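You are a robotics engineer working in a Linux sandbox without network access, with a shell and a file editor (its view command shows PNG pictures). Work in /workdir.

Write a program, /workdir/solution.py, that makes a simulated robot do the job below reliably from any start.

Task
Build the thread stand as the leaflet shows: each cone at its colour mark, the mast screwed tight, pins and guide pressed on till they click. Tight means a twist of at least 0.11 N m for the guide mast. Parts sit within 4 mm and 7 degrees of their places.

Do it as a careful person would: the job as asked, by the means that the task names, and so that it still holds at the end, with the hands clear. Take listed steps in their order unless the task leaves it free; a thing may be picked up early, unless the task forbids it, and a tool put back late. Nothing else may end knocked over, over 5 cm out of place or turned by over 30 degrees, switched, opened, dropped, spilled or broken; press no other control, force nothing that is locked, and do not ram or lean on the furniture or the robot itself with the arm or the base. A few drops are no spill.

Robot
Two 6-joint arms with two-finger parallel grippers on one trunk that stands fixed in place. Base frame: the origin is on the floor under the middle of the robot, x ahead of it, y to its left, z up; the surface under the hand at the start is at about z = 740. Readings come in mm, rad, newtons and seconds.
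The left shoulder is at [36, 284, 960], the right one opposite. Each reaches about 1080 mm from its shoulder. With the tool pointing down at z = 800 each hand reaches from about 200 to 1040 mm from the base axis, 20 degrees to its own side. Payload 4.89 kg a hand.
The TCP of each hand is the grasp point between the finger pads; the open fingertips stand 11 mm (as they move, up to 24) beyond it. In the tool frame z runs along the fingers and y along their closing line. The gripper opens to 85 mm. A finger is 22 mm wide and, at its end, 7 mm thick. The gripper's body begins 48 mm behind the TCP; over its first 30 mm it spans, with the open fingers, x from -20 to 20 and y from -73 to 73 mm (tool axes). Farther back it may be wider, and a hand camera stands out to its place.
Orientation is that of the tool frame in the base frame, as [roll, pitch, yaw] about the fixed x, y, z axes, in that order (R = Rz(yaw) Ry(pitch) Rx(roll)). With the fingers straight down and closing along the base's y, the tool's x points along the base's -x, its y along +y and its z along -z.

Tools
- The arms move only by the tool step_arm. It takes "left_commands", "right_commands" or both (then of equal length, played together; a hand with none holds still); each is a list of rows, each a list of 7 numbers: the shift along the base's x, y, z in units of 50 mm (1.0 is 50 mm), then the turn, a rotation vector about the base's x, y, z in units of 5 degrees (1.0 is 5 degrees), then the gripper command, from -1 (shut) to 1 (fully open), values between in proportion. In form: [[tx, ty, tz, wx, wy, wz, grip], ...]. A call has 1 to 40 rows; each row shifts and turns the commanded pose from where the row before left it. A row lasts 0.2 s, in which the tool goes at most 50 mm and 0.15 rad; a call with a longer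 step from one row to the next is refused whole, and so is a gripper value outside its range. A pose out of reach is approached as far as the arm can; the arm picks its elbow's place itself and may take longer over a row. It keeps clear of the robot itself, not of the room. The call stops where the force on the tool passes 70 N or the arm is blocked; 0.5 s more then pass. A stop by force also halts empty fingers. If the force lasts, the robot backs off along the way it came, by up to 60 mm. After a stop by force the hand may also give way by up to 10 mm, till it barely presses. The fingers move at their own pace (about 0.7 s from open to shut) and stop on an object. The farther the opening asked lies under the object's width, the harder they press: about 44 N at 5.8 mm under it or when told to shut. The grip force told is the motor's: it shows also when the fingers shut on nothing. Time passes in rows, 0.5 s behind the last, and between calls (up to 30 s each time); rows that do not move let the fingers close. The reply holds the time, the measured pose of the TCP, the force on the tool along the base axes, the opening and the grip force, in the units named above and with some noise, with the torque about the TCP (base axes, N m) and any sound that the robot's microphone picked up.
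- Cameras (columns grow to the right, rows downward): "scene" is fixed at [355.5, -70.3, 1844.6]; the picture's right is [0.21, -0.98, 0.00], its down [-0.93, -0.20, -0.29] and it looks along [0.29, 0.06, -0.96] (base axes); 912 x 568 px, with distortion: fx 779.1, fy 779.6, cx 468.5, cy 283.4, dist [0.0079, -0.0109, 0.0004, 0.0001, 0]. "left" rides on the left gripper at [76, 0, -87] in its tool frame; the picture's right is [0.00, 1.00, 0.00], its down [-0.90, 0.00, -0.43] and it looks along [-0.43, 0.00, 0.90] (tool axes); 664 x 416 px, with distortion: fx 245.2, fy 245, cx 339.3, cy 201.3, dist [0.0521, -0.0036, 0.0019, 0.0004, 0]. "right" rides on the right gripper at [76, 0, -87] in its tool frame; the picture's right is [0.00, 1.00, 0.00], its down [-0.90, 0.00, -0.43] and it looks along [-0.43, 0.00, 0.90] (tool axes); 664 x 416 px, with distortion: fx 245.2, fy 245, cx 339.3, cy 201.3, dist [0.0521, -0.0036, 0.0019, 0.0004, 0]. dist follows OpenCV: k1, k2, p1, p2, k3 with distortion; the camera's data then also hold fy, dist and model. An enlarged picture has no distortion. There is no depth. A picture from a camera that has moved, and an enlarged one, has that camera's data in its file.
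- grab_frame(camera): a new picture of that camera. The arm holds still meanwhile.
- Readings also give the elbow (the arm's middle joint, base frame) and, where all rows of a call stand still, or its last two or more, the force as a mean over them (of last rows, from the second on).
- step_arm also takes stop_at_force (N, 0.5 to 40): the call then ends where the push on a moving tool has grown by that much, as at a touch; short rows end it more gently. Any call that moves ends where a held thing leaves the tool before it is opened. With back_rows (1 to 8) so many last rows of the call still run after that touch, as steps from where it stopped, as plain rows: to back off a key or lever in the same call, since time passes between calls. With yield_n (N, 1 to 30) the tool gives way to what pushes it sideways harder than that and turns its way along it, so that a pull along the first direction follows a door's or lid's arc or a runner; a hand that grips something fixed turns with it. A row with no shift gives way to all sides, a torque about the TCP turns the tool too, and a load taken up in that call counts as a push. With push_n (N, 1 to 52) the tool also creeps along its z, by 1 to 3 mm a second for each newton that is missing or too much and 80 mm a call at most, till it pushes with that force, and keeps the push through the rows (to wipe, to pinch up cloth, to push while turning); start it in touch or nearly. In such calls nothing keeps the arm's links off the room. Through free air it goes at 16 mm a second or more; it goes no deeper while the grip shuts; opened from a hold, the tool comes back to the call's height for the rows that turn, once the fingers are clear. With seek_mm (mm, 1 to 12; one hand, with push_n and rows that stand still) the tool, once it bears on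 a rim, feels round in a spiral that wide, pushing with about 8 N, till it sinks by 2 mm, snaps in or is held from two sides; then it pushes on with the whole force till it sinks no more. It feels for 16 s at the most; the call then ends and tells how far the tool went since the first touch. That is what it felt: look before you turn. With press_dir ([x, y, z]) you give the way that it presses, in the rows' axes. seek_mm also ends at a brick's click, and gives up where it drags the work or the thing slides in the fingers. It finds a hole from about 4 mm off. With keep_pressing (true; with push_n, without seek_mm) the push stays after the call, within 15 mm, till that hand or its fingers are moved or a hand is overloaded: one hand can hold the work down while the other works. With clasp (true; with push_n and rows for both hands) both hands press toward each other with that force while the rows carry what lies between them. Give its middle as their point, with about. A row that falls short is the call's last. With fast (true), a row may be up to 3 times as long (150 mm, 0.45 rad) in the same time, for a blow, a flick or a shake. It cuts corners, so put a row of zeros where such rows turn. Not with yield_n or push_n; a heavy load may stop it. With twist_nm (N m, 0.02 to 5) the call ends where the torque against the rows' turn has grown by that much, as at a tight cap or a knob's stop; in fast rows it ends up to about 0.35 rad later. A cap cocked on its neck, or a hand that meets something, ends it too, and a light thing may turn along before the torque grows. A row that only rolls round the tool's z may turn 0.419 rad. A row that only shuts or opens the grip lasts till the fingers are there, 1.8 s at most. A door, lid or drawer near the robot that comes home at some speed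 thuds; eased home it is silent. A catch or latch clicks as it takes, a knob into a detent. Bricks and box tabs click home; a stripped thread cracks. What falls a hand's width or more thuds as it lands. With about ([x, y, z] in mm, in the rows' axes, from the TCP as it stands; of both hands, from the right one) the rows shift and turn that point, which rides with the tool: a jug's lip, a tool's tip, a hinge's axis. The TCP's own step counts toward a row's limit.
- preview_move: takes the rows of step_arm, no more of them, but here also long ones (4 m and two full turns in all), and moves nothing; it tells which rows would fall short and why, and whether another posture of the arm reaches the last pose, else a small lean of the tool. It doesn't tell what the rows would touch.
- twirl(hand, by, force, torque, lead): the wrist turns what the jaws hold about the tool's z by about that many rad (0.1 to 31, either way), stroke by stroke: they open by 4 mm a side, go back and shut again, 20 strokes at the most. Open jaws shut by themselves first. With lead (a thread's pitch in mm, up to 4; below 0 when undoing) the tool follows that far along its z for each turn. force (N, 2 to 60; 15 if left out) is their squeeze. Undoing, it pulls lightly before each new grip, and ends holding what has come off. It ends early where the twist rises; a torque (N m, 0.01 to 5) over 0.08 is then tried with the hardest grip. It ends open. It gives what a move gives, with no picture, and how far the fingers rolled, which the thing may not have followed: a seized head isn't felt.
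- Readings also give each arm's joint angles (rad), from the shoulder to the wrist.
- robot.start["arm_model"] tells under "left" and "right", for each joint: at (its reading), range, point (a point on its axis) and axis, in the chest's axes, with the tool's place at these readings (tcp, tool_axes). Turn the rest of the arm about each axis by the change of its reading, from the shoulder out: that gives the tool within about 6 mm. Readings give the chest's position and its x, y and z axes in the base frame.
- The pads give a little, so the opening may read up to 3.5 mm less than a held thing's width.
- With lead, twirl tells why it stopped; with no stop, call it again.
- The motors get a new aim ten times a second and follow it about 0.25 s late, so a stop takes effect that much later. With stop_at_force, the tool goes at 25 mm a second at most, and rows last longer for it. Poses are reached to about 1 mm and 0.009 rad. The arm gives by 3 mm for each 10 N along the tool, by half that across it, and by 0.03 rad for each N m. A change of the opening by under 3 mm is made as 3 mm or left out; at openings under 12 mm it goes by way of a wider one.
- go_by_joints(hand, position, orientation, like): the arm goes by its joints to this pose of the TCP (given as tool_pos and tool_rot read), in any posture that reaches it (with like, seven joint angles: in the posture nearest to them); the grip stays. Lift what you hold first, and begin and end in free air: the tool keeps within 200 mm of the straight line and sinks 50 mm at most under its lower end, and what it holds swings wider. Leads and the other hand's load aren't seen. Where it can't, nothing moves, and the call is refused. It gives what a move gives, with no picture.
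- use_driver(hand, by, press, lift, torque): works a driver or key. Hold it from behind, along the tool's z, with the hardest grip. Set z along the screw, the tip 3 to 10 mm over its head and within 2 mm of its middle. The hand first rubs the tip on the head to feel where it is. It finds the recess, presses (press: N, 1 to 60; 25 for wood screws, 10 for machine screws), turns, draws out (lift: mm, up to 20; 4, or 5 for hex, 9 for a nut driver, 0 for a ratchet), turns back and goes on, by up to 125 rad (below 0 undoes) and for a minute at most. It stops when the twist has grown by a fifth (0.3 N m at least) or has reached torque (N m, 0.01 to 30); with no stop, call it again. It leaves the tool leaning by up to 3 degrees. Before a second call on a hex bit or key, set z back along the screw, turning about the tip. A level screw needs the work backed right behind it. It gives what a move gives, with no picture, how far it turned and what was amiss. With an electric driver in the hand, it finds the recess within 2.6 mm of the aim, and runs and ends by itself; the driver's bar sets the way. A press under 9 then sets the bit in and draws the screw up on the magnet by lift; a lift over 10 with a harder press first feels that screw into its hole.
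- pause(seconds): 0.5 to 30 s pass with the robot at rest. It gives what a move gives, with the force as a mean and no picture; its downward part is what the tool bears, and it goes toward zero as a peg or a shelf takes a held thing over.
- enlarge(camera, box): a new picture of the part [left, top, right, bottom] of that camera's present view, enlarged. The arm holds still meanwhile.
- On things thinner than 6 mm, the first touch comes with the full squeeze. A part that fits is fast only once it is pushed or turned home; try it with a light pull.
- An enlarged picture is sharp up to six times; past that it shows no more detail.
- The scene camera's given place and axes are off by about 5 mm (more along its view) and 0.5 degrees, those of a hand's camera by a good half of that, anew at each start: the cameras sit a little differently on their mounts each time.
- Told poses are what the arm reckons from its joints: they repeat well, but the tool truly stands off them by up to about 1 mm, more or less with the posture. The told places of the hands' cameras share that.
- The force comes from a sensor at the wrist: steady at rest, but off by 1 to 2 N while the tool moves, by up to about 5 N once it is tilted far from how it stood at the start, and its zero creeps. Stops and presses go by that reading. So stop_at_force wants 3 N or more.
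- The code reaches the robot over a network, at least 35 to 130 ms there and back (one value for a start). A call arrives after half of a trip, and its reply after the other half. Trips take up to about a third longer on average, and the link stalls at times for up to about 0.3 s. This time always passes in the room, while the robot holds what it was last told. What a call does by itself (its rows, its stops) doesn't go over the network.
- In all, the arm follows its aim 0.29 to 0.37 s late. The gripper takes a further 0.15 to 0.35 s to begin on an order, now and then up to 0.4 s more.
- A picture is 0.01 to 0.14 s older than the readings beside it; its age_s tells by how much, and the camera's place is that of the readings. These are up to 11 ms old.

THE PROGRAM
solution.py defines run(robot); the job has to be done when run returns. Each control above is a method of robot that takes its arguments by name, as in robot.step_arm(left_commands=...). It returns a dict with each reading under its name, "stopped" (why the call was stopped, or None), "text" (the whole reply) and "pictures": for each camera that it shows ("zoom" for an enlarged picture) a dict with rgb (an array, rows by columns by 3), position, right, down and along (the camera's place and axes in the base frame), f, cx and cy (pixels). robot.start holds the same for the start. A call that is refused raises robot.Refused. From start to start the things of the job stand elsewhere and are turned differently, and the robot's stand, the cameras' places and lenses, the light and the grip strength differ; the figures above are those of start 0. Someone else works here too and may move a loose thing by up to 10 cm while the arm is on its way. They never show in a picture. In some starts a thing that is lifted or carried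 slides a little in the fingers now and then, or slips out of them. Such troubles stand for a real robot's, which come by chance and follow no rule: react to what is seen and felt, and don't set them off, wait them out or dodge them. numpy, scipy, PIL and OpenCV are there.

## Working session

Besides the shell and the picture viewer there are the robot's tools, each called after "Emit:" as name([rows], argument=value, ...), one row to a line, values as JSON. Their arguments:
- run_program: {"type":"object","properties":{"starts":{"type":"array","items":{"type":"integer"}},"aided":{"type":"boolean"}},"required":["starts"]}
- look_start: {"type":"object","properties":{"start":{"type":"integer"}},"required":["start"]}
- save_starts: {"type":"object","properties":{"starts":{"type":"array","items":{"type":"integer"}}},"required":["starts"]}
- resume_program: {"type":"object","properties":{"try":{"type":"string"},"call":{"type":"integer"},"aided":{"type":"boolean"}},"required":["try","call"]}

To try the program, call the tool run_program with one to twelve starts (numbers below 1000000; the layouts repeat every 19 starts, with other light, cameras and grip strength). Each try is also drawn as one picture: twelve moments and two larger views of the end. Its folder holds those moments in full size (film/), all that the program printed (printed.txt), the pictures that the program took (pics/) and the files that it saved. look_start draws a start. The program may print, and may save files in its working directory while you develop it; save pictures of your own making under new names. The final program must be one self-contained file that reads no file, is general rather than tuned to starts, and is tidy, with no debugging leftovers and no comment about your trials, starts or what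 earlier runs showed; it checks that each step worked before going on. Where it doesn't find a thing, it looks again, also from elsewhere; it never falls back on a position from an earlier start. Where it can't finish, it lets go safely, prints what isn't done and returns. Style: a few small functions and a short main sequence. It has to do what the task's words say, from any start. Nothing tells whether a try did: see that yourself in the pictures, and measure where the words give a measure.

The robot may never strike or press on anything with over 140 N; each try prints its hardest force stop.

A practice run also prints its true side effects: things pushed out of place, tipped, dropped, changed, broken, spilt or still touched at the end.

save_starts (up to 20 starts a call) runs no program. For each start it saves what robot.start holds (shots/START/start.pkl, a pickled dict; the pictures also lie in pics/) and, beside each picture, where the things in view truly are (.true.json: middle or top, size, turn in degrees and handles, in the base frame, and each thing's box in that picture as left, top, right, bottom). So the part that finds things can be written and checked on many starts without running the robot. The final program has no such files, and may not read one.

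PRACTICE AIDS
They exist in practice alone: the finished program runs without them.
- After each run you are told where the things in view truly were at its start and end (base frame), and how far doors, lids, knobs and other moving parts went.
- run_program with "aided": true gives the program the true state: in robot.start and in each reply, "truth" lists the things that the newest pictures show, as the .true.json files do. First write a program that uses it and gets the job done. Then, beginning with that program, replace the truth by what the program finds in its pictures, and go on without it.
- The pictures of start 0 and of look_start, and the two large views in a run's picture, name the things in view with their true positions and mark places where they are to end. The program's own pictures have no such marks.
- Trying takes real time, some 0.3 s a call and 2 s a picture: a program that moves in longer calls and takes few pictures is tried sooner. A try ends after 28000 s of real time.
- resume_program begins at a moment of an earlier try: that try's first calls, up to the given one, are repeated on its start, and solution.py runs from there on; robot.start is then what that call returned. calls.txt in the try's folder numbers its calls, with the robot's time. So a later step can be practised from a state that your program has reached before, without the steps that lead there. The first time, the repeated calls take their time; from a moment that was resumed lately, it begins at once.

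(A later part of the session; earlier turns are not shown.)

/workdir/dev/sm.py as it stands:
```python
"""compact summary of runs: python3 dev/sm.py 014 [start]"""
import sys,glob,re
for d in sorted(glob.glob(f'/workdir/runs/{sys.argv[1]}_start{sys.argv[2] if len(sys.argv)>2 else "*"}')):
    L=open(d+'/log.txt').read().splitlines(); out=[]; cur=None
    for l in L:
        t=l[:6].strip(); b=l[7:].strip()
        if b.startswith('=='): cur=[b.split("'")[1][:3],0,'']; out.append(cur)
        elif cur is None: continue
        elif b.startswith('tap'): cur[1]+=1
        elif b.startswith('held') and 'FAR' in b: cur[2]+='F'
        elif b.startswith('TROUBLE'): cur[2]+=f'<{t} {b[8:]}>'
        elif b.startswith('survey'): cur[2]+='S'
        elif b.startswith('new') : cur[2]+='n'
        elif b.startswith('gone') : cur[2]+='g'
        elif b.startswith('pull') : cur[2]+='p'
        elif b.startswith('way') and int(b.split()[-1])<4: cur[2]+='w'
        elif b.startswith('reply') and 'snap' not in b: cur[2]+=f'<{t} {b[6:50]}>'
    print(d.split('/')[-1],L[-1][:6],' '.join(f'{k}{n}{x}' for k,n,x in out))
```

Emit:
run_program(starts=[100,101,102,103,104,105,106,107], aided=true)

```text
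start 100: the program ran to its end; ended at 328 s after 224 calls; force stops 0; side effects: none; picture: runs/017_start100/film.png
truly, at the start (base frame, mm): spool dish middle [476.0, -100.0, 745.0], turned -35.0 degrees; felt pad middle [431.0, 37.0, 744.0], turned 164.0 degrees; cone holder middle [758.0, -219.0, 760.0], turned -32.0 degrees; yellow thread cone middle [696.0, -300.0, 795.0], turned -5.0 degrees; spool dish middle [454.0, 321.0, 745.0], turned 147.0 degrees; felt pad middle [458.0, 154.0, 744.0], turned 0.0 degrees; cone holder middle [698.0, -381.0, 760.0], turned 134.0 degrees; red thread cone middle [750.0, -501.0, 795.0], turned 30.0 degrees; spool dish middle [658.0, 498.0, 745.0], turned -13.0 degrees; felt pad middle [549.0, 543.0, 744.0], turned -20.0 degrees; cone holder middle [882.0, -375.0, 760.0], turned -33.0 degrees; blue thread cone middle [871.0, -246.0, 795.0], turned 19.0 degrees; spool pin middle [751.0, 351.0, 798.0], turned -100.0 degrees; spool pin middle [743.0, 303.0, 798.0], turned -100.0 degrees; spool pin middle [734.0, 256.0, 798.0], turned -100.0 degrees; guide mast middle [725.0, 203.0, 841.0], turned -100.0 degrees
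truly, at the end (base frame, mm): spool dish middle [605.0, 110.0, 766.0], turned -52.0 degrees; felt pad middle [431.0, 37.0, 744.0], turned 164.0 degrees; cone holder middle [758.0, -219.0, 760.0], turned -32.0 degrees; yellow thread cone middle [696.0, -300.0, 795.0], turned -5.0 degrees; spool dish middle [605.0, 14.0, 766.0], turned 132.0 degrees; felt pad middle [454.0, 154.0, 744.0], turned 2.0 degrees; cone holder middle [698.0, -381.0, 760.0], turned 134.0 degrees; red thread cone middle [750.0, -501.0, 795.0], turned 30.0 degrees; spool dish middle [656.0, 190.0, 745.0], turned 87.0 degrees; felt pad middle [549.0, 543.0, 744.0], turned -20.0 degrees; cone holder middle [882.0, -375.0, 760.0], turned -33.0 degrees; blue thread cone middle [871.0, -246.0, 795.0], turned 19.0 degrees; spool pin middle [605.0, 110.0, 799.0], turned 14.0 degrees; spool pin middle [605.0, 15.0, 799.0], turned -25.0 degrees; spool pin middle [604.0, -80.0, 799.0], turned -38.0 degrees; guide mast middle [725.0, 203.0, 841.0], turned -100.0 degrees
['pin', 'dish', 'pad', 'holder', 'cone', 'guide'] None
Stopped: no arm can get at the dish. Not done: dish, pad, pad, pad, holder, holder, holder, mast, cone, cone, cone, guide
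  77.4 TROUBLE the pin is not in the jaws
  84.7 TROUBLE the pin is not at its place
 310.1 TROUBLE the dish is not in the jaws
 317.9 TROUBLE the dish is not at its place
 324.0 TROUBLE no arm can get at the dish
 324.0 TROUBLE no arm can get at the dish
 324.0 TROUBLE no arm can get at the dish
 324.0 TROUBLE no arm can get at the dish

start 101: the program ran to its end; ended at 101 s after 62 calls; force stops 0; side effects: none; picture: runs/017_start101/film.png
truly, at the start (base frame, mm): spool dish middle [526.0, 19.0, 745.0], turned 141.0 degrees; felt pad middle [585.0, 418.0, 744.0], turned 96.0 degrees; cone holder middle [627.0, -223.0, 760.0], turned 38.0 degrees; yellow thread cone middle [940.0, -302.0, 795.0], turned -92.0 degrees; spool dish middle [622.0, 242.0, 745.0], turned 98.0 degrees; felt pad middle [458.0, 362.0, 744.0], turned 99.0 degrees; cone holder middle [819.0, -107.0, 760.0], turned 81.0 degrees; red thread cone middle [805.0, -424.0, 795.0], turned 176.0 degrees; spool dish middle [526.0, 509.0, 745.0], turned -106.0 degrees; felt pad middle [798.0, 502.0, 744.0], turned -78.0 degrees; cone holder middle [807.0, -250.0, 760.0], turned 156.0 degrees; blue thread cone middle [713.0, -221.0, 795.0], turned 88.0 degrees; spool pin middle [770.0, 372.0, 798.0], turned -102.0 degrees; spool pin middle [760.0, 325.0, 798.0], turned -102.0 degrees; spool pin middle [750.0, 278.0, 798.0], turned -102.0 degrees; guide mast middle [739.0, 225.0, 841.0], turned -102.0 degrees
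truly, at the end (base frame, mm): spool dish middle [526.0, 19.0, 745.0], turned 141.0 degrees; felt pad middle [585.0, 418.0, 744.0], turned 96.0 degrees; cone holder middle [627.0, -223.0, 760.0], turned 38.0 degrees; yellow thread cone middle [940.0, -302.0, 795.0], turned -92.0 degrees; spool dish middle [622.0, 242.0, 745.0], turned 98.0 degrees; felt pad middle [458.0, 362.0, 744.0], turned 99.0 degrees; cone holder middle [819.0, -107.0, 760.0], turned 81.0 degrees; red thread cone middle [805.0, -424.0, 795.0], turned 176.0 degrees; spool dish middle [526.0, 509.0, 745.0], turned -106.0 degrees; felt pad middle [798.0, 502.0, 744.0], turned -78.0 degrees; cone holder middle [807.0, -250.0, 760.0], turned 156.0 degrees; blue thread cone middle [713.0, -221.0, 795.0], turned 88.0 degrees; spool pin middle [697.0, 259.0, 746.0], turned 177.0 degrees; spool pin middle [760.0, 325.0, 798.0], turned -102.0 degrees; spool pin middle [750.0, 278.0, 798.0], turned -102.0 degrees; guide mast middle [739.0, 225.0, 841.0], turned -102.0 degrees
['pin', 'cone'] None
Stopped: no arm can get at the pin. Not done: pin, pin, pin, dish, dish, dish, pad, pad, pad, holder, holder, holder, mast, cone, cone, cone, guide
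  81.2 TROUBLE the pin is not in the jaws
  88.4 TROUBLE the pin is not at its place
  93.5 TROUBLE no arm can get at the pin
  93.5 TROUBLE no arm can get at the pin
  93.5 TROUBLE no arm can get at the pin
  93.5 TROUBLE no arm can get at the pin
  93.5 TROUBLE no arm can get at the pin
  93.5 TROUBLE no arm can get at the pin

start 102: the program ran to its end; ended at 443 s after 344 calls; force stops 0; side effects: none; picture: runs/017_start102/film.png
truly, at the start (base frame, mm): spool dish middle [640.0, 225.0, 745.0], turned 35.0 degrees; felt pad middle [758.0, 377.0, 744.0], turned 73.0 degrees; cone holder middle [495.0, -208.0, 760.0], turned 28.0 degrees; yellow thread cone middle [826.0, -348.0, 795.0], turned 2.0 degrees; spool dish middle [620.0, 133.0, 745.0], turned 73.0 degrees; felt pad middle [487.0, -29.0, 744.0], turned 96.0 degrees; cone holder middle [644.0, -402.0, 760.0], turned -26.0 degrees; red thread cone middle [903.0, -462.0, 795.0], turned -20.0 degrees; spool dish middle [505.0, 366.0, 745.0], turned 114.0 degrees; felt pad middle [481.0, 84.0, 744.0], turned 69.0 degrees; cone holder middle [663.0, -274.0, 760.0], turned 109.0 degrees; blue thread cone middle [734.0, -369.0, 795.0], turned 7.0 degrees; spool pin middle [797.0, 294.0, 798.0], turned -81.0 degrees; spool pin middle [804.0, 247.0, 798.0], turned -81.0 degrees; spool pin middle [811.0, 199.0, 798.0], turned -81.0 degrees; guide mast middle [820.0, 146.0, 841.0], turned -81.0 degrees
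truly, at the end (base frame, mm): spool dish middle [640.0, 225.0, 745.0], turned 35.0 degrees; felt pad middle [758.0, 377.0, 744.0], turned 73.0 degrees; cone holder middle [495.0, -208.0, 760.0], turned 28.0 degrees; yellow thread cone middle [826.0, -348.0, 795.0], turned 2.0 degrees; spool dish middle [620.0, 133.0, 745.0], turned 73.0 degrees; felt pad middle [487.0, -29.0, 744.0], turned 96.0 degrees; cone holder middle [644.0, -402.0, 760.0], turned -26.0 degrees; red thread cone middle [903.0, -462.0, 795.0], turned -20.0 degrees; spool dish middle [505.0, 366.0, 745.0], turned 114.0 degrees; felt pad middle [481.0, 84.0, 744.0], turned 69.0 degrees; cone holder middle [671.0, -286.0, 760.0], turned 99.0 degrees; blue thread cone middle [734.0, -369.0, 795.0], turned 7.0 degrees; spool pin middle [655.0, 10.0, 799.0], turned -3.0 degrees; spool pin middle [655.0, -85.0, 799.0], turned 64.0 degrees; spool pin middle [654.0, -266.0, 746.0], turned -59.0 degrees; guide mast middle [820.0, 146.0, 841.0], turned -81.0 degrees
['pin', 'dish', 'pad', 'holder', 'cone'] 10
Stopped: the pin is not between the jaws. Not done: pin, dish, dish, dish, pad, pad, pad, holder, holder, holder, mast, cone, cone, cone, guide
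 123.4 TROUBLE the pin is not in the jaws
 127.4 TROUBLE the pin is not at its place
 305.9 TROUBLE the pin does not click home
 323.4 TROUBLE the pin does not click home
 330.4 TROUBLE the pin is not at its place
 367.9 TROUBLE no pin is to be found
 389.1 TROUBLE the pin is not between the jaws
 401.1 TROUBLE the pin is not between the jaws

start 103: the program ran to its end; ended at 1753 s after 1151 calls; force stops 0; side effects: none; picture: runs/017_start103/film.png
truly, at the start (base frame, mm): spool dish middle [730.0, 297.0, 745.0], turned -46.0 degrees; felt pad middle [631.0, 286.0, 744.0], turned -82.0 degrees; cone holder middle [842.0, -134.0, 760.0], turned -7.0 degrees; yellow thread cone middle [788.0, -424.0, 795.0], turned 93.0 degrees; spool dish middle [865.0, -57.0, 745.0], turned 164.0 degrees; felt pad middle [638.0, 419.0, 744.0], turned 133.0 degrees; cone holder middle [714.0, -330.0, 760.0], turned -77.0 degrees; red thread cone middle [878.0, -476.0, 795.0], turned 91.0 degrees; spool dish middle [854.0, 396.0, 745.0], turned -59.0 degrees; felt pad middle [668.0, 107.0, 744.0], turned 86.0 degrees; cone holder middle [882.0, -209.0, 760.0], turned 98.0 degrees; blue thread cone middle [856.0, -292.0, 795.0], turned -102.0 degrees; spool pin middle [827.0, 256.0, 798.0], turned -88.0 degrees; spool pin middle [829.0, 208.0, 798.0], turned -88.0 degrees; spool pin middle [831.0, 160.0, 798.0], turned -88.0 degrees; guide mast middle [833.0, 106.0, 841.0], turned -88.0 degrees
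truly, at the end (base frame, mm): spool dish middle [706.0, -85.0, 766.0], turned -58.0 degrees; felt pad middle [706.0, -85.0, 769.0], turned -80.0 degrees; yellow thread cone middle [706.0, 10.0, 828.0], turned 92.0 degrees; spool dish middle [705.0, 10.0, 766.0], turned 120.0 degrees; felt pad middle [705.0, -180.0, 769.0], turned 157.0 degrees; cone holder middle [705.0, -180.0, 793.0], turned -77.0 degrees; red thread cone middle [705.0, -85.0, 828.0], turned 46.0 degrees; spool dish middle [705.0, -180.0, 766.0], turned -33.0 degrees; felt pad middle [706.0, 10.0, 769.0], turned 25.0 degrees; cone holder middle [705.0, -86.0, 793.0], turned 118.0 degrees; blue thread cone middle [703.0, -182.0, 828.0], turned -117.0 degrees; spool pin middle [705.0, 10.0, 799.0], turned -29.0 degrees; spool pin middle [705.0, -85.0, 799.0], turned 124.0 degrees; spool pin middle [705.0, -180.0, 799.0], turned 3.0 degrees; guide mast middle [777.0, -85.0, 856.0], turned -87.0 degrees; thread guide middle [568.0, -85.0, 747.0], turned 90.0 degrees
['pin', 'holder', 'cone', 'guide'] None
Stopped: the guide does not go on. Not done: guide
 112.5 TROUBLE the pin is not in the jaws
 116.7 TROUBLE the pin is not at its place
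 444.4 TROUBLE the holder is not in the jaws
 451.6 TROUBLE the holder is not at its place
 796.8 TROUBLE the guide is not in the jaws
 800.4 TROUBLE the guide is not at its place
 925.8 TROUBLE the guide does not go on
1038.7 TROUBLE the guide does not go on

start 104: the program ran to its end; ended at 741 s after 436 calls; force stops 0; side effects: none; picture: runs/017_start104/film.png
truly, at the start (base frame, mm): spool dish middle [868.0, -31.0, 745.0], turned 167.0 degrees; felt pad middle [623.0, 62.0, 744.0], turned 22.0 degrees; cone holder middle [742.0, -344.0, 760.0], turned -55.0 degrees; yellow thread cone middle [858.0, -391.0, 795.0], turned -117.0 degrees; spool dish middle [758.0, 309.0, 745.0], turned -93.0 degrees; felt pad middle [574.0, -49.0, 744.0], turned 121.0 degrees; cone holder middle [570.0, -169.0, 760.0], turned -6.0 degrees; red thread cone middle [941.0, -519.0, 795.0], turned 67.0 degrees; spool dish middle [601.0, 160.0, 745.0], turned -178.0 degrees; felt pad middle [642.0, 365.0, 744.0], turned 70.0 degrees; cone holder middle [820.0, -473.0, 760.0], turned -104.0 degrees; blue thread cone middle [855.0, -272.0, 795.0], turned 83.0 degrees; spool pin middle [823.0, 234.0, 798.0], turned -91.0 degrees; spool pin middle [822.0, 186.0, 798.0], turned -91.0 degrees; spool pin middle [821.0, 138.0, 798.0], turned -91.0 degrees; guide mast middle [820.0, 84.0, 841.0], turned -91.0 degrees
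truly, at the end (base frame, mm): spool dish middle [705.0, -41.0, 766.0], turned 153.0 degrees; felt pad middle [706.0, -136.0, 769.0], turned 17.0 degrees; cone holder middle [706.0, -135.0, 793.0], turned -55.0 degrees; yellow thread cone middle [706.0, -39.0, 828.0], turned -117.0 degrees; spool dish middle [706.0, -230.0, 766.0], turned -94.0 degrees; felt pad middle [706.0, -41.0, 769.0], turned 119.0 degrees; cone holder middle [705.0, -40.0, 793.0], turned -22.0 degrees; red thread cone middle [705.0, -134.0, 828.0], turned 22.0 degrees; spool dish middle [706.0, -135.0, 766.0], turned 167.0 degrees; felt pad middle [705.0, -230.0, 769.0], turned 65.0 degrees; blue thread cone middle [705.0, -231.0, 828.0], turned 68.0 degrees; spool pin middle [705.0, -40.0, 800.0], turned -31.0 degrees; spool pin middle [706.0, -135.0, 800.0], turned -150.0 degrees; spool pin middle [705.0, -230.0, 800.0], turned -1.0 degrees; guide mast middle [777.0, -135.0, 856.0], turned -106.0 degrees; thread guide middle [743.0, -135.0, 946.0], turned -89.0 degrees
['holder'] None
 333.0 TROUBLE the holder is not in the jaws
 340.0 TROUBLE the holder is not at its place

start 105: the program ran to its end; ended at 169 s after 112 calls; force stops 0; side effects: none; picture: runs/017_start105/film.png
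truly, at the start (base frame, mm): spool dish middle [563.0, -21.0, 745.0], turned 40.0 degrees; felt pad middle [573.0, 81.0, 744.0], turned 171.0 degrees; cone holder middle [586.0, -482.0, 760.0], turned -99.0 degrees; yellow thread cone middle [785.0, -349.0, 795.0], turned -94.0 degrees; spool dish middle [558.0, 418.0, 745.0], turned -136.0 degrees; felt pad middle [751.0, 469.0, 744.0], turned -102.0 degrees; cone holder middle [765.0, -452.0, 760.0], turned -24.0 degrees; red thread cone middle [853.0, -447.0, 795.0], turned -80.0 degrees; spool dish middle [743.0, 289.0, 745.0], turned 98.0 degrees; felt pad middle [510.0, 209.0, 744.0], turned 118.0 degrees; cone holder middle [830.0, -262.0, 760.0], turned 71.0 degrees; blue thread cone middle [735.0, -212.0, 795.0], turned -89.0 degrees; spool pin middle [867.0, 408.0, 798.0], turned -97.0 degrees; spool pin middle [861.0, 360.0, 798.0], turned -97.0 degrees; spool pin middle [856.0, 313.0, 798.0], turned -97.0 degrees; guide mast middle [850.0, 259.0, 841.0], turned -97.0 degrees
truly, at the end (base frame, mm): spool dish middle [563.0, -21.0, 745.0], turned 40.0 degrees; felt pad middle [573.0, 81.0, 744.0], turned 171.0 degrees; cone holder middle [586.0, -482.0, 760.0], turned -99.0 degrees; yellow thread cone middle [785.0, -349.0, 795.0], turned -94.0 degrees; spool dish middle [558.0, 418.0, 745.0], turned -136.0 degrees; felt pad middle [751.0, 469.0, 744.0], turned -102.0 degrees; cone holder middle [765.0, -452.0, 760.0], turned -24.0 degrees; red thread cone middle [853.0, -447.0, 795.0], turned -80.0 degrees; spool dish middle [743.0, 289.0, 745.0], turned 98.0 degrees; felt pad middle [510.0, 209.0, 744.0], turned 118.0 degrees; cone holder middle [830.0, -262.0, 760.0], turned 71.0 degrees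; blue thread cone middle [735.0, -212.0, 795.0], turned -89.0 degrees; spool pin middle [705.0, 110.0, 799.0], turned -21.0 degrees; spool pin middle [705.0, 15.0, 799.0], turned -21.0 degrees; spool pin middle [786.0, 323.0, 792.0], turned -80.0 degrees; guide mast middle [850.0, 259.0, 841.0], turned -97.0 degrees
['pin', 'holder', 'cone'] None
Stopped: no arm can get at the pin. Not done: pin, dish, dish, dish, pad, pad, pad, holder, holder, holder, mast, cone, cone, cone, guide
 144.1 TROUBLE the pin is not in the jaws
 148.5 TROUBLE the pin is not at its place
 161.4 TROUBLE no arm can get at the pin
 161.4 TROUBLE no arm can get at the pin
 161.4 TROUBLE no arm can get at the pin
 161.4 TROUBLE no arm can get at the pin
 161.4 TROUBLE no arm can get at the pin
 161.4 TROUBLE no arm can get at the pin

start 106: the program ran to its end; ended at 215 s after 158 calls; force stops 0; side effects: none; picture: runs/017_start106/film.png
truly, at the start (base frame, mm): spool dish middle [552.0, 40.0, 745.0], turned -61.0 degrees; felt pad middle [685.0, 170.0, 744.0], turned -167.0 degrees; cone holder middle [856.0, -86.0, 760.0], turned 63.0 degrees; yellow thread cone middle [819.0, -397.0, 795.0], turned -105.0 degrees; spool dish middle [540.0, 365.0, 745.0], turned -30.0 degrees; felt pad middle [559.0, 233.0, 744.0], turned 148.0 degrees; cone holder middle [701.0, -285.0, 760.0], turned -163.0 degrees; red thread cone middle [918.0, -413.0, 795.0], turned -75.0 degrees; spool dish middle [654.0, 381.0, 745.0], turned -2.0 degrees; felt pad middle [925.0, 252.0, 744.0], turned -96.0 degrees; cone holder middle [839.0, -305.0, 760.0], turned 48.0 degrees; blue thread cone middle [856.0, -208.0, 795.0], turned 99.0 degrees; spool pin middle [796.0, 306.0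, 798.0], turned -88.0 degrees; spool pin middle [798.0, 259.0, 798.0], turned -88.0 degrees; spool pin middle [800.0, 211.0, 798.0], turned -88.0 degrees; guide mast middle [802.0, 157.0, 841.0], turned -88.0 degrees
truly, at the end (base frame, mm): spool dish middle [552.0, 40.0, 745.0], turned -61.0 degrees; felt pad middle [685.0, 170.0, 744.0], turned -167.0 degrees; cone holder middle [856.0, -86.0, 760.0], turned 63.0 degrees; yellow thread cone middle [819.0, -397.0, 795.0], turned -105.0 degrees; spool dish middle [540.0, 365.0, 745.0], turned -30.0 degrees; felt pad middle [559.0, 233.0, 744.0], turned 148.0 degrees; cone holder middle [701.0, -285.0, 760.0], turned -163.0 degrees; red thread cone middle [918.0, -413.0, 795.0], turned -75.0 degrees; spool dish middle [654.0, 381.0, 745.0], turned -2.0 degrees; felt pad middle [925.0, 252.0, 744.0], turned -96.0 degrees; cone holder middle [839.0, -305.0, 760.0], turned 48.0 degrees; blue thread cone middle [856.0, -208.0, 795.0], turned 99.0 degrees; spool pin middle [705.0, 10.0, 799.0], turned -29.0 degrees; spool pin middle [705.0, -85.0, 799.0], turned -29.0 degrees; spool pin middle [684.0, -154.0, 813.0], turned 11.0 degrees; guide mast middle [802.0, 157.0, 841.0], turned -88.0 degrees
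['pin', 'holder'] None
Stopped: no arm can get at the pin. Not done: pin, dish, dish, dish, pad, pad, pad, holder, holder, holder, mast, cone, cone, cone, guide
 139.8 TROUBLE the pin is not in the jaws
 146.1 TROUBLE the pin is not at its place
 207.8 TROUBLE no arm can get at the pin
 207.8 TROUBLE no arm can get at the pin
 207.8 TROUBLE no arm can get at the pin
 207.8 TROUBLE no arm can get at the pin
 207.8 TROUBLE no arm can get at the pin
 207.8 TROUBLE no arm can get at the pin

start 107: the program ran to its end; ended at 1039 s after 650 calls; force stops 0; side effects: none; picture: runs/017_start107/film.png
truly, at the start (base frame, mm): spool dish middle [662.0, 38.0, 745.0], turned 96.0 degrees; felt pad middle [643.0, 127.0, 744.0], turned -90.0 degrees; cone holder middle [648.0, -89.0, 760.0], turned -21.0 degrees; yellow thread cone middle [843.0, -239.0, 795.0], turned 16.0 degrees; spool dish middle [681.0, 342.0, 745.0], turned -117.0 degrees; felt pad middle [699.0, 247.0, 744.0], turned -32.0 degrees; cone holder middle [1045.0, -254.0, 760.0], turned -121.0 degrees; red thread cone middle [841.0, -383.0, 795.0], turned 168.0 degrees; spool dish middle [825.0, 523.0, 745.0], turned 77.0 degrees; felt pad middle [779.0, 338.0, 744.0], turned 92.0 degrees; cone holder middle [929.0, -383.0, 760.0], turned -58.0 degrees; blue thread cone middle [947.0, -150.0, 795.0], turned -29.0 degrees; spool pin middle [938.0, 442.0, 798.0], turned -81.0 degrees; spool pin middle [946.0, 394.0, 798.0], turned -81.0 degrees; spool pin middle [953.0, 347.0, 798.0], turned -81.0 degrees; guide mast middle [961.0, 294.0, 841.0], turned -81.0 degrees
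truly, at the end (base frame, mm): spool dish middle [805.0, 160.0, 766.0], turned 115.0 degrees; yellow thread cone middle [802.0, 160.0, 828.0], turned 47.0 degrees; spool dish middle [806.0, 65.0, 766.0], turned -143.0 degrees; felt pad middle [806.0, 65.0, 769.0], turned -22.0 degrees; cone holder middle [804.0, 66.0, 793.0], turned -116.0 degrees; red thread cone middle [805.0, 65.0, 828.0], turned -162.0 degrees; spool dish middle [806.0, -30.0, 766.0], turned 87.0 degrees; felt pad middle [806.0, -30.0, 769.0], turned 107.0 degrees; cone holder middle [806.0, -29.0, 793.0], turned 67.0 degrees; blue thread cone middle [808.0, -29.0, 828.0], turned 1.0 degrees; spool pin middle [805.0, 65.0, 800.0], turned -21.0 degrees; spool pin middle [806.0, -30.0, 800.0], turned -37.0 degrees; guide mast middle [877.0, 65.0, 856.0], turned 128.0 degrees; thread guide middle [843.0, 64.0, 946.0], turned -89.0 degrees
['pin', 'dish', 'mast', 'guide'] 10
  77.3 TROUBLE the pin is not in the jaws
  83.8 TROUBLE the pin is not at its place
  98.3 TROUBLE the pin is not between the jaws
 107.8 TROUBLE the pin is not between the jaws
 337.7 TROUBLE the dish is not in the jaws
 344.8 TROUBLE the dish is not at its place
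 636.1 TROUBLE the mast is not in the jaws
 641.4 TROUBLE the mast is not at its place
```

```bash
cd /workdir; python3 dev/sm.py 017 | cut -c1-420; for s in 100; do awk '$1>=305' runs/017_start$s/log.txt | cut -c1-170 | head -24; done; echo; awk '$1>=78' runs/017_start101/log.txt | cut -c1-170 | head -14
```

```text
017_start100  328.4 pin1<77.4 the pin is not in the jaws><84.7 the pin is not at its place>n pin1 pin1 dis1 dis1 dis0<310.1 the dish is not in the jaws><317.9 the dish is not at its place>n<324.0 no arm can get at the dish><324.0 no arm can get at the dish><324.0 no arm can get at the dish><324.0 no arm can get at the dish><324.0 no arm can get at the dish><324.0 no arm can get at the dish><324.0 no arm can get at th
017_start101  100.7 pin0<81.2 the pin is not in the jaws><88.4 the pin is not at its place>n<93.5 no arm can get at the pin><93.5 no arm can get at the pin><93.5 no arm can get at the pin><93.5 no arm can get at the pin><93.5 no arm can get at the pin><93.5 no arm can get at the pin><93.5 no arm can get at the pin><93.5 no arm can get at the pin>
017_start102  443.4 pin1 pin1<123.4 the pin is not in the jaws><127.4 the pin is not at its place>ngn pin1<305.9 the pin does not click home><323.4 the pin does not click home><330.4 the pin is not at its place>n<367.9 no pin is to be found><389.1 the pin is not between the jaws><401.1 the pin is not between the jaws><410.4 the pin is not between the jaws><419.8 the pin is not between the jaws><429.1 the pin is not b
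017_start103 1753.2 pin1 pin1<112.5 the pin is not in the jaws><116.7 the pin is not at its place>n pin1 dis1 dis1 dis1 pad1<328.5 left thud None [706.2 10.2 871.7 -0.0 -2.0  > pad1 pad1 hol1 hol1<444.4 the holder is not in the jaws><451.6 the holder is not at its place>n hol1 mas1p con1 con1 con1 gui153<796.8 the guide is not in the jaws><800.4 the guide is not at its place>nF<925.8 the guide does not go on>F<1038.7
017_start104  741.2 pin1 pin1 pin1 dis1 dis1 dis1 pad1<260.9 left thud None [704.9 -41.4 870.3  0.1 -1.8 > pad1 pad1 hol1<333.0 the holder is not in the jaws><340.0 the holder is not at its place>n hol1 hol1 mas1p con1 con1 con1 gui2
017_start105  168.7 pin1 pin1 pin0<144.1 the pin is not in the jaws><148.5 the pin is not at its place>n<161.4 no arm can get at the pin><161.4 no arm can get at the pin><161.4 no arm can get at the pin><161.4 no arm can get at the pin><161.4 no arm can get at the pin><161.4 no arm can get at the pin><161.4 no arm can get at the pin><161.4 no arm can get at the pin>
017_start106  215.0 pin1 pin1 pin0<139.8 the pin is not in the jaws><146.1 the pin is not at its place>nn<207.8 no arm can get at the pin><207.8 no arm can get at the pin><207.8 no arm can get at the pin><207.8 no arm can get at the pin><207.8 no arm can get at the pin><207.8 no arm can get at the pin><207.8 no arm can get at the pin><207.8 no arm can get at the pin>
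017_start107 1038.8 pin1<77.3 the pin is not in the jaws><83.8 the pin is not at its place>n<98.3 the pin is not between the jaws><107.8 the pin is not between the jaws> pin1 pin1 dis1 dis1<337.7 the dish is not in the jaws><344.8 the dish is not at its place>n dis1 pad18F pad1 pad1 hol1 hol1 hol1F mas1<636.1 the mast is not in the jaws><641.4 the mast is not at its place>np con1 con1 con1 gui2<973.4 the guide is not
 310.1 DROPPED dish [646.0 287.3 897.6] thud
 310.1 TROUBLE the dish is not in the jaws
 315.6   truth dish [-0.7 94.7 0.4] tilt 0 yaw 132.0
 315.6 CONFIRM dish [0.1 1.0 -0.3] [0.0 0.0 0.0] 0.1 1
 317.9   truth dish [-0.7 94.7 0.4] tilt 0 yaw 132.0
 317.9 CONFIRM dish [0.1 0.2 0.5] [0.0 0.0 0.0] 0.12 1
 317.9 TROUBLE the dish is not at its place
 324.0   truth dish [0.1 -0.9 0.4] tilt 0 yaw 87.0
 324.0   postures [0.83]
 324.0 stray dish [650.6 190.4 745.0] 0.84 -> False [651.5 189.2 745.0] 0 0.83
 324.0   truth dish [-337.3 -322.2  0.4] tilt 0 yaw 87.0
 324.0   postures [0.29]
 324.0 stray dish [988.0 511.8 745.0] 0.72 -> False [990.2 511.9 745.0] 0 0.29
 324.0   truth dish [-386.9 -341.2  0.4] tilt 0 yaw 87.0
 324.0   postures [0.09]
 324.0 stray dish [1037.6 530.8 745.0] 0.41 -> False [1035.2 528.3 745.0] 0 0.09
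 324.0 new dish [651.5 189.2 740.0] 0.83
 324.0 grasp dish left [651.5 189.2 762.0  0.0  0.0  0.0] -180
 324.0 TROUBLE no arm can get at the dish
 324.0 grasp dish left [651.5 189.2 762.0  0.0  0.0  0.0] -180
 324.0 TROUBLE no arm can get at the dish
 324.0 grasp dish left [651.5 189.2 762.0  0.0  0.0  0.0] -180
 324.0 TROUBLE no arm can get at the dish
 324.0 grasp dish left [651.5 189.2 762.0  0.0  0.0  0.0] -180

  81.2 DROPPED pin [653.8 259.8 800.0] None
  81.2 TROUBLE the pin is not in the jaws
  86.2   truth pin [43.5 147.9 -53.0] tilt 90 yaw 177.0
  86.2 CONFIRM pin [-1.6 0.1 -8.9] [-0.2 -1.2 0.0] 0.02 1
  88.4   truth pin [43.5 147.9 -53.0] tilt 90 yaw 177.0
  88.4 CONFIRM pin [-1.1  2.1 -11.0] [-0.3 -0.4 0.0] 0.08 1
  88.4 TROUBLE the pin is not at its place
  93.5   truth pin [-0.5 4.9 -0.0] tilt 90 yaw 177.0
  93.5   postures [0.64, 0.56]
  93.5 stray pin [701.0 254.0 746.0] 0.66 -> True [710.8 258.7 746.0] -94 0.64
  93.5   truth pin [-318.5 -124.1  52.0] tilt 0 yaw -102.0
  93.5   postures [0.23, 0.2]
  93.5 stray pin [1082.0 449.0 746.0] 0.56 -> True [1094.6 450.6 746.0] 19 0.23
  93.5   truth pin [-304.8 -186.6  52.0] tilt 0 yaw -102.0
```

View /workdir/runs/017_start100/film.png

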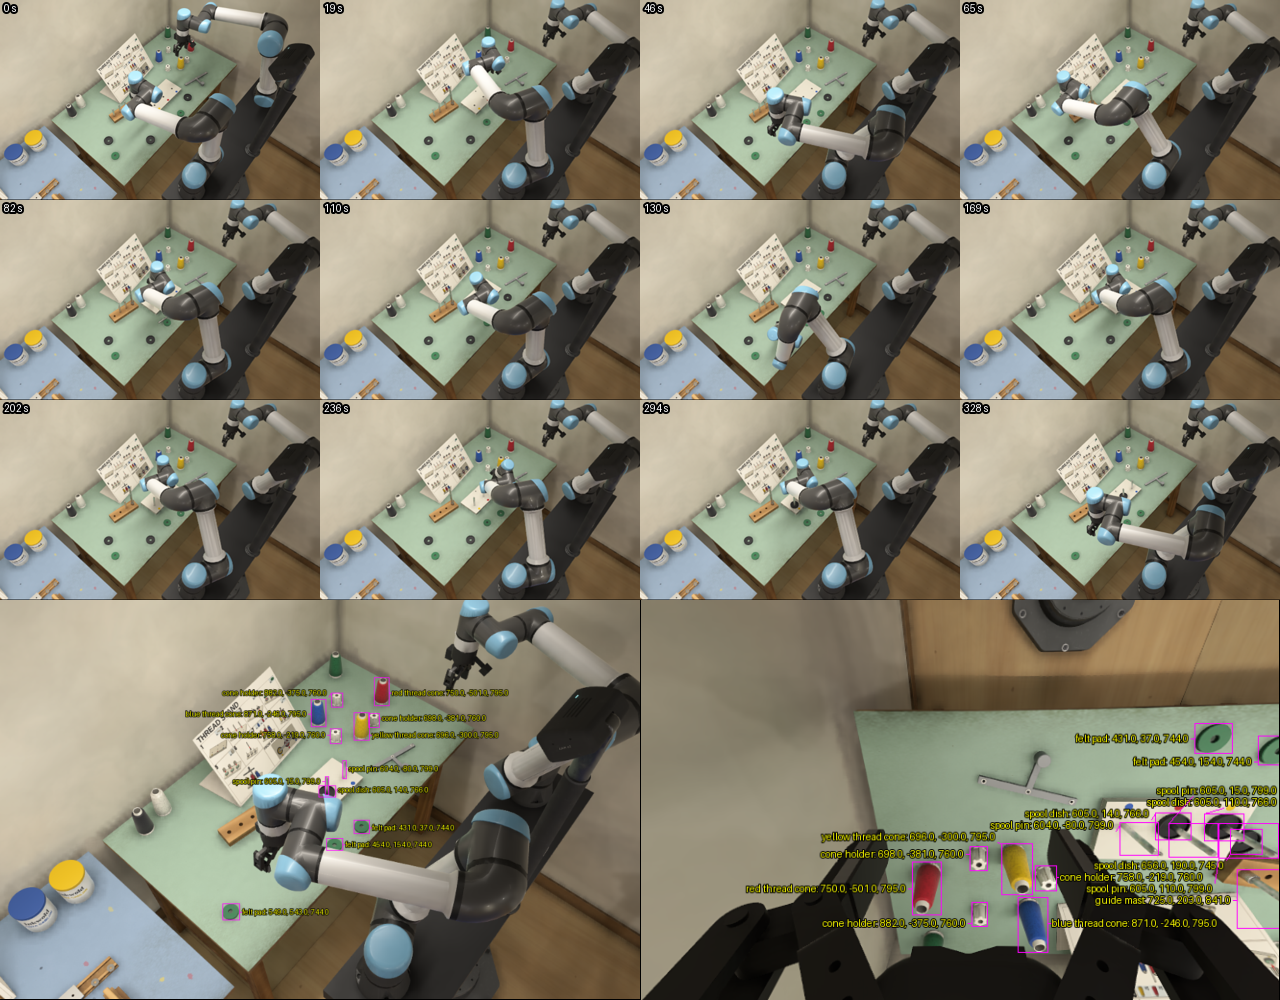

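```bash
cd /workdir; f(){ echo "--- $1"; awk -v a=$2 -v b=$3 '$1>=a && $1<=b' runs/017_start$1/log.txt | grep -v -E "${4:-zzz}" | cut -c1-150 | head -${5:-30}; }; f 105 144 161.4 'postures|truth' 8; f 106 139 207.8 'postures|truth' 22;  f 102 85 335 'postures|ease|socket|aimed|  truth pin .*-81.0|CONFIRM pin.* 0.[0-1]' 75
```

```text
--- 105
 144.1 DROPPED pin [748.4 200.7 879.7] thud
 144.1 TROUBLE the pin is not in the jaws
 146.2 CONFIRM pin [1.5 0.9 8.4] [-0.5 0.5 0.0] 0.03 1
 148.5 CONFIRM pin [-1.8 1.8 -7.1] [0.9 -0.2 0.0] 0.11 1
 148.5 TROUBLE the pin is not at its place
 154.8 stray pin [1128.5 445.3 746.0] 0.53 -> True [1146.1 454.1 746.0] 10 0.25
 154.8 stray pin [1120.8 508.3 746.0] 0.5 -> True [1150.9 511.0 746.0] -160 0.34
 157.7 stray pin [658.0 111.0 767.0] 0.48 -> True [652.8 81.2 767.0] -92 0.43
--- 106
 139.8 DROPPED pin [709.6 -182.3 783.4] thud
 139.8 TROUBLE the pin is not in the jaws
 144.0 CONFIRM pin [-1.8 -0.2 -13.2] [-0.8 -1.2 0.0] 0.02 1
 146.1 CONFIRM pin [-1.1 -0.5 -3.4] [-0.4 -1.5 0.0] 0.14 1
 146.1 TROUBLE the pin is not at its place
 151.1 stray pin [683.0 -150.0 767.0] 0.41 -> True [681.1 -155.0 767.0] 139 0.23
 151.1 stray pin [725.0 -189.0 767.0] 0.35 -> True [721.0 -190.5 767.0] -40 0.3
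 151.1 stray pin [647.0 -54.0 767.0] 0.3 -> True [645.9 -41.8 767.0] -80 0.35
 161.2 stray pin [677.0 -115.0 767.0] 0.69 -> True [679.2 -120.2 767.0] 85 0.45
 161.2 stray pin [1112.0 -593.0 746.0] 0.67 -> True [1132.1 -591.9 746.0] 162 0.28
 161.2 stray pin [659.0 -178.5 767.0] 0.62 -> True [665.7 -159.4 767.0] -113 0.22
 164.0 stray pin [682.1 -117.4 767.0] 0.81 -> True [695.2 -90.9 767.0] 74 0.48
 164.0 stray pin [662.0 -173.2 767.0] 0.61 -> True [661.9 -172.5 767.0] -118 0.36
 164.0 stray pin [719.0 -72.0 767.0] 0.56 -> True [704.8 -85.1 767.0] -115 0.61
 164.0 new pin [726.9 -37.5 767.0] 0.61
 164.0 grasp pin right [691.4 -114.0 788.0  65.1  16.0  0.0] 0
 169.6 seen [699.3 -87.6 767.0] [-27.6 -50.1  0.0] -178.9 0.54
 169.6 grasp pin right [715.9 -50.1 785.9 66.2  0.0  0.0] 6
 173.6 seen [742.1 11.9 767.0] [42.7 99.5 0.0] -179.1 0.22
 183.0 stray pin [677.0 -150.0 767.0] 0.39 -> True [677.0 -152.6 767.0] 126 0.28
 183.0 stray pin [707.0 -186.0 767.0] 0.31 -> True [712.3 -201.1 767.0] -54 0.2
 183.0 stray pin [647.0 -54.0 767.0] 0.3 -> True [638.7 -46.7 767.0] -90 0.36
--- 102
  86.0 tap (0, 0) [0.1 0.1 -4.1] [-0.9 0.0 3.0]
  88.3 press [654.6  8.5 832.7] None [-0.9 1.1 8.8]
  93.5   truth pin [-0.4 0.3 7.0] tilt 0 yaw -3.0
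  98.9 top [-0.5 -0.4 6.1] 0.8
 101.3   reply left snap None [658.2  6.9 876.4 -0.0  1.4 -0.5] [-0.9 0.5 47.3] 0.0 25.8
 101.3 press [658.2  6.9 876.4] snap [-0.9 0.5 47.3]
 104.9 top [0.0 0.2 1.4] True
 108.2   truth pin [-0.4 0.3 1.0] tilt 0 yaw -3.0
 108.2 == ('pin', 1)
 108.2 grasp pin left [803.5 244.9 827.0 -60.0  0.0  0.0] 38
 111.7 seen [804.6 245.0 746.0] [1.1 0.2 0.0] 0.0 0.63
 116.1 low [0.3 -0.5 -0.5 -0.1 0.1 -0.0] [0.6 -0.4 0.0] 0.59
 123.4 DROPPED pin [683.3 -44.2 879.5] thud
 123.4 TROUBLE the pin is not in the jaws
 125.2   truth pin [48.7 39.3 -31.0] tilt 90 yaw -5.0
 127.4   truth pin [48.7 39.3 -31.0] tilt 90 yaw -5.0
 127.4 TROUBLE the pin is not at its place
 132.3   truth pin [0.9 4.2 1.0] tilt 90 yaw -5.0
 132.3 stray pin [702.4 -50.9 767.0] 1.0 -> True [703.4 -47.3 767.0] -96 0.72
 132.3   truth pin [46.2 42.3 1.0] tilt 90 yaw -5.0
 132.3 stray pin [657.1 -89.0 767.0] 0.51 -> True [651.8 -96.1 767.0] 167 0.15
 132.3   truth pin [-4.2 -47.4  1.0] tilt 90 yaw -5.0
 132.3 stray pin [707.5  0.7 767.0] 0.36 -> True [705.2 -26.8 767.0] 85 0.35
 132.3 new pin [708.6  4.9 767.0] 0.72
 132.3 grasp pin left [702.3 -58.1 788.0 84.3 16.0  0.0] 7
 137.7 gone pad [758.5 375.0 740.0]
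 137.7   truth pin [-0.2 0.6 1.0] tilt 90 yaw -5.0
 137.7   truth pin [-1.5 1.0 1.0] tilt 90 yaw -5.0
 137.7 seen [707.7  8.9 767.0] [-0.9 4.0 0.0] 1.0 0.52
 141.9   truth pin [-0.2 -3.3 1.0] tilt 90 yaw -5.0
 141.9 low [0.2 0.5 0.3 0.4 -0.2 -0.2] [-0.0 -2.2 0.0] 0.47
 159.5 set pin [726.3 89.0 746.2] [-0.3 0.9 0.0] [705.3 145.9 767.6 -69.7 15.7  0.0]
 162.6 grasp pin left [703.9 150.5 765.7 110.0 -45.0  0.0] 36
 170.5   truth pin [-0.1 2.0 1.0] tilt 90 yaw -160.0
 170.5   truth pin [-3.5 -0.5 1.0] tilt 90 yaw -160.0
 170.5 seen [689.6 189.1 746.0] [-36.7 100.1  0.0] -178.4 0.54
 170.5 grasp pin left [713.7 128.1 765.7 -68.4 -45.0  0.0] 36
 179.0 new pad [758.2 373.8 740.0] 1.0
 179.0   truth pin [-0.7 0.1 1.0] tilt 90 yaw -160.0
 179.0   truth pin [-1.7 0.4 1.0] tilt 90 yaw -160.0
 179.0 seen [726.6 91.1 746.0] [37.0 -98.0  0.0] 178.8 0.51
 179.0 grasp pin left [703.7 152.5 765.7 110.4 -45.0  0.0] 36
 187.4   truth pin [-0.0 0.0 1.0] tilt 90 yaw -160.0
 187.4   truth pin [-3.3 -0.3 1.0] tilt 90 yaw -160.0
 187.4 seen [727.6 91.0 746.0] [1.1 -0.2 0.0] 0.9 0.54
 192.0   truth pin [-0.3 0.5 1.0] tilt 90 yaw -160.0
 192.0 low [-0.1 -0.5 0.3 -0.1 -0.0 -0.1] [0.1 0.6 0.0] 0.5
 210.9 set pin [708.2 138.4 741.6] [0.0 0.0 1.0] [688.1 138.4 806.4  0.4 44.9 -0.2]
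 214.4 grasp pin left [708.3 138.5 821.0  0.0  0.0  0.0] 40
 217.2   truth pin [-1.0 0.8 0.5] tilt 0 yaw 65.0
 217.2 seen [708.1 139.4 740.0] [-0.2 0.8 0.0] 0.0 0.44
 221.7   truth pin [-0.8 -0.0 0.5] tilt 0 yaw 65.0
 221.7 low [0.5 -0.3 -0.3 -0.0 -0.1 0.2] [1.0 0.4 0.0] 0.53
 229.7   truth pin [-2.2 0.6 0.8] tilt 0 yaw 65.0
 229.7 held [-0.6 0.5 -0.5][0.0 0.5 -0.0] 0.61 | [-0.9 0.5 -0.0][0.0 0.4 0.0] 0.55 | 
 236.1 tap (0, 0) [0.2 0.1 -3.8] [-0.4 0.7 2.5]
 238.4 press [655.1 -86.5 833.3] None [-2.0 1.9 8.6]
 243.5   truth pin [-0.3 0.3 7.0] tilt 0 yaw 64.0
 248.9 top [0.5 -0.6 6.4] 1.4000000000000001
 251.2   reply left snap None [657.9 -88.4 876.3 -0.0  1.3 -0.5] [-0.7 1.1 47.8] 0.0 25.7
 251.2 press [657.9 -88.4 876.3] snap [-0.7 1.1 47.8]
 255.8 top [0.2 -0.5 1.3] True
 259.1   truth pin [-0.3 0.3 1.0] tilt 0 yaw 64.0
 259.1 CONFIRM pin [0.1 0.4 -0.4] [0.4 0.5 -0.0] 0.63 1
 259.1 == ('pin', 2)
 259.1 grasp pin left [809.2 198.9 826.6 -45.0 24.0  0.0] 33
 263.3 seen [812.6 197.5 746.0] [1.9 0.1 0.0] 0.0 0.58
 267.9 low [0.0 0.1 0.1 -0.1 -0.2 0.0] [2.3 -2.3 0.0] 0.5
 278.0   truth pin [-4.2 0.5 2.1] tilt 0 yaw -36.0
 278.0 held [-2.9 0.3 0.9][-0.2 2.0 -0.0] 0.62 | [-2.5 0.3 0.3][-0.2 3.2 -0.0] 0.66 | 
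 282.7 tap (0, 0) [1.2 0.0 -4.0] [2.5 -0.1 3.3]
 285.0 press [648.4 -180.9 833.6] None [2.6 -0.6 10.3]
 291.0   truth pin [-3.3 0.3 8.0] tilt 4 yaw -36.0
 297.1 top [0.1 -0.3 -6.1] 2.6999999999999997
 299.4 press [655.8 -182.0 837.6] None [10.2 0.4 24.7]
```

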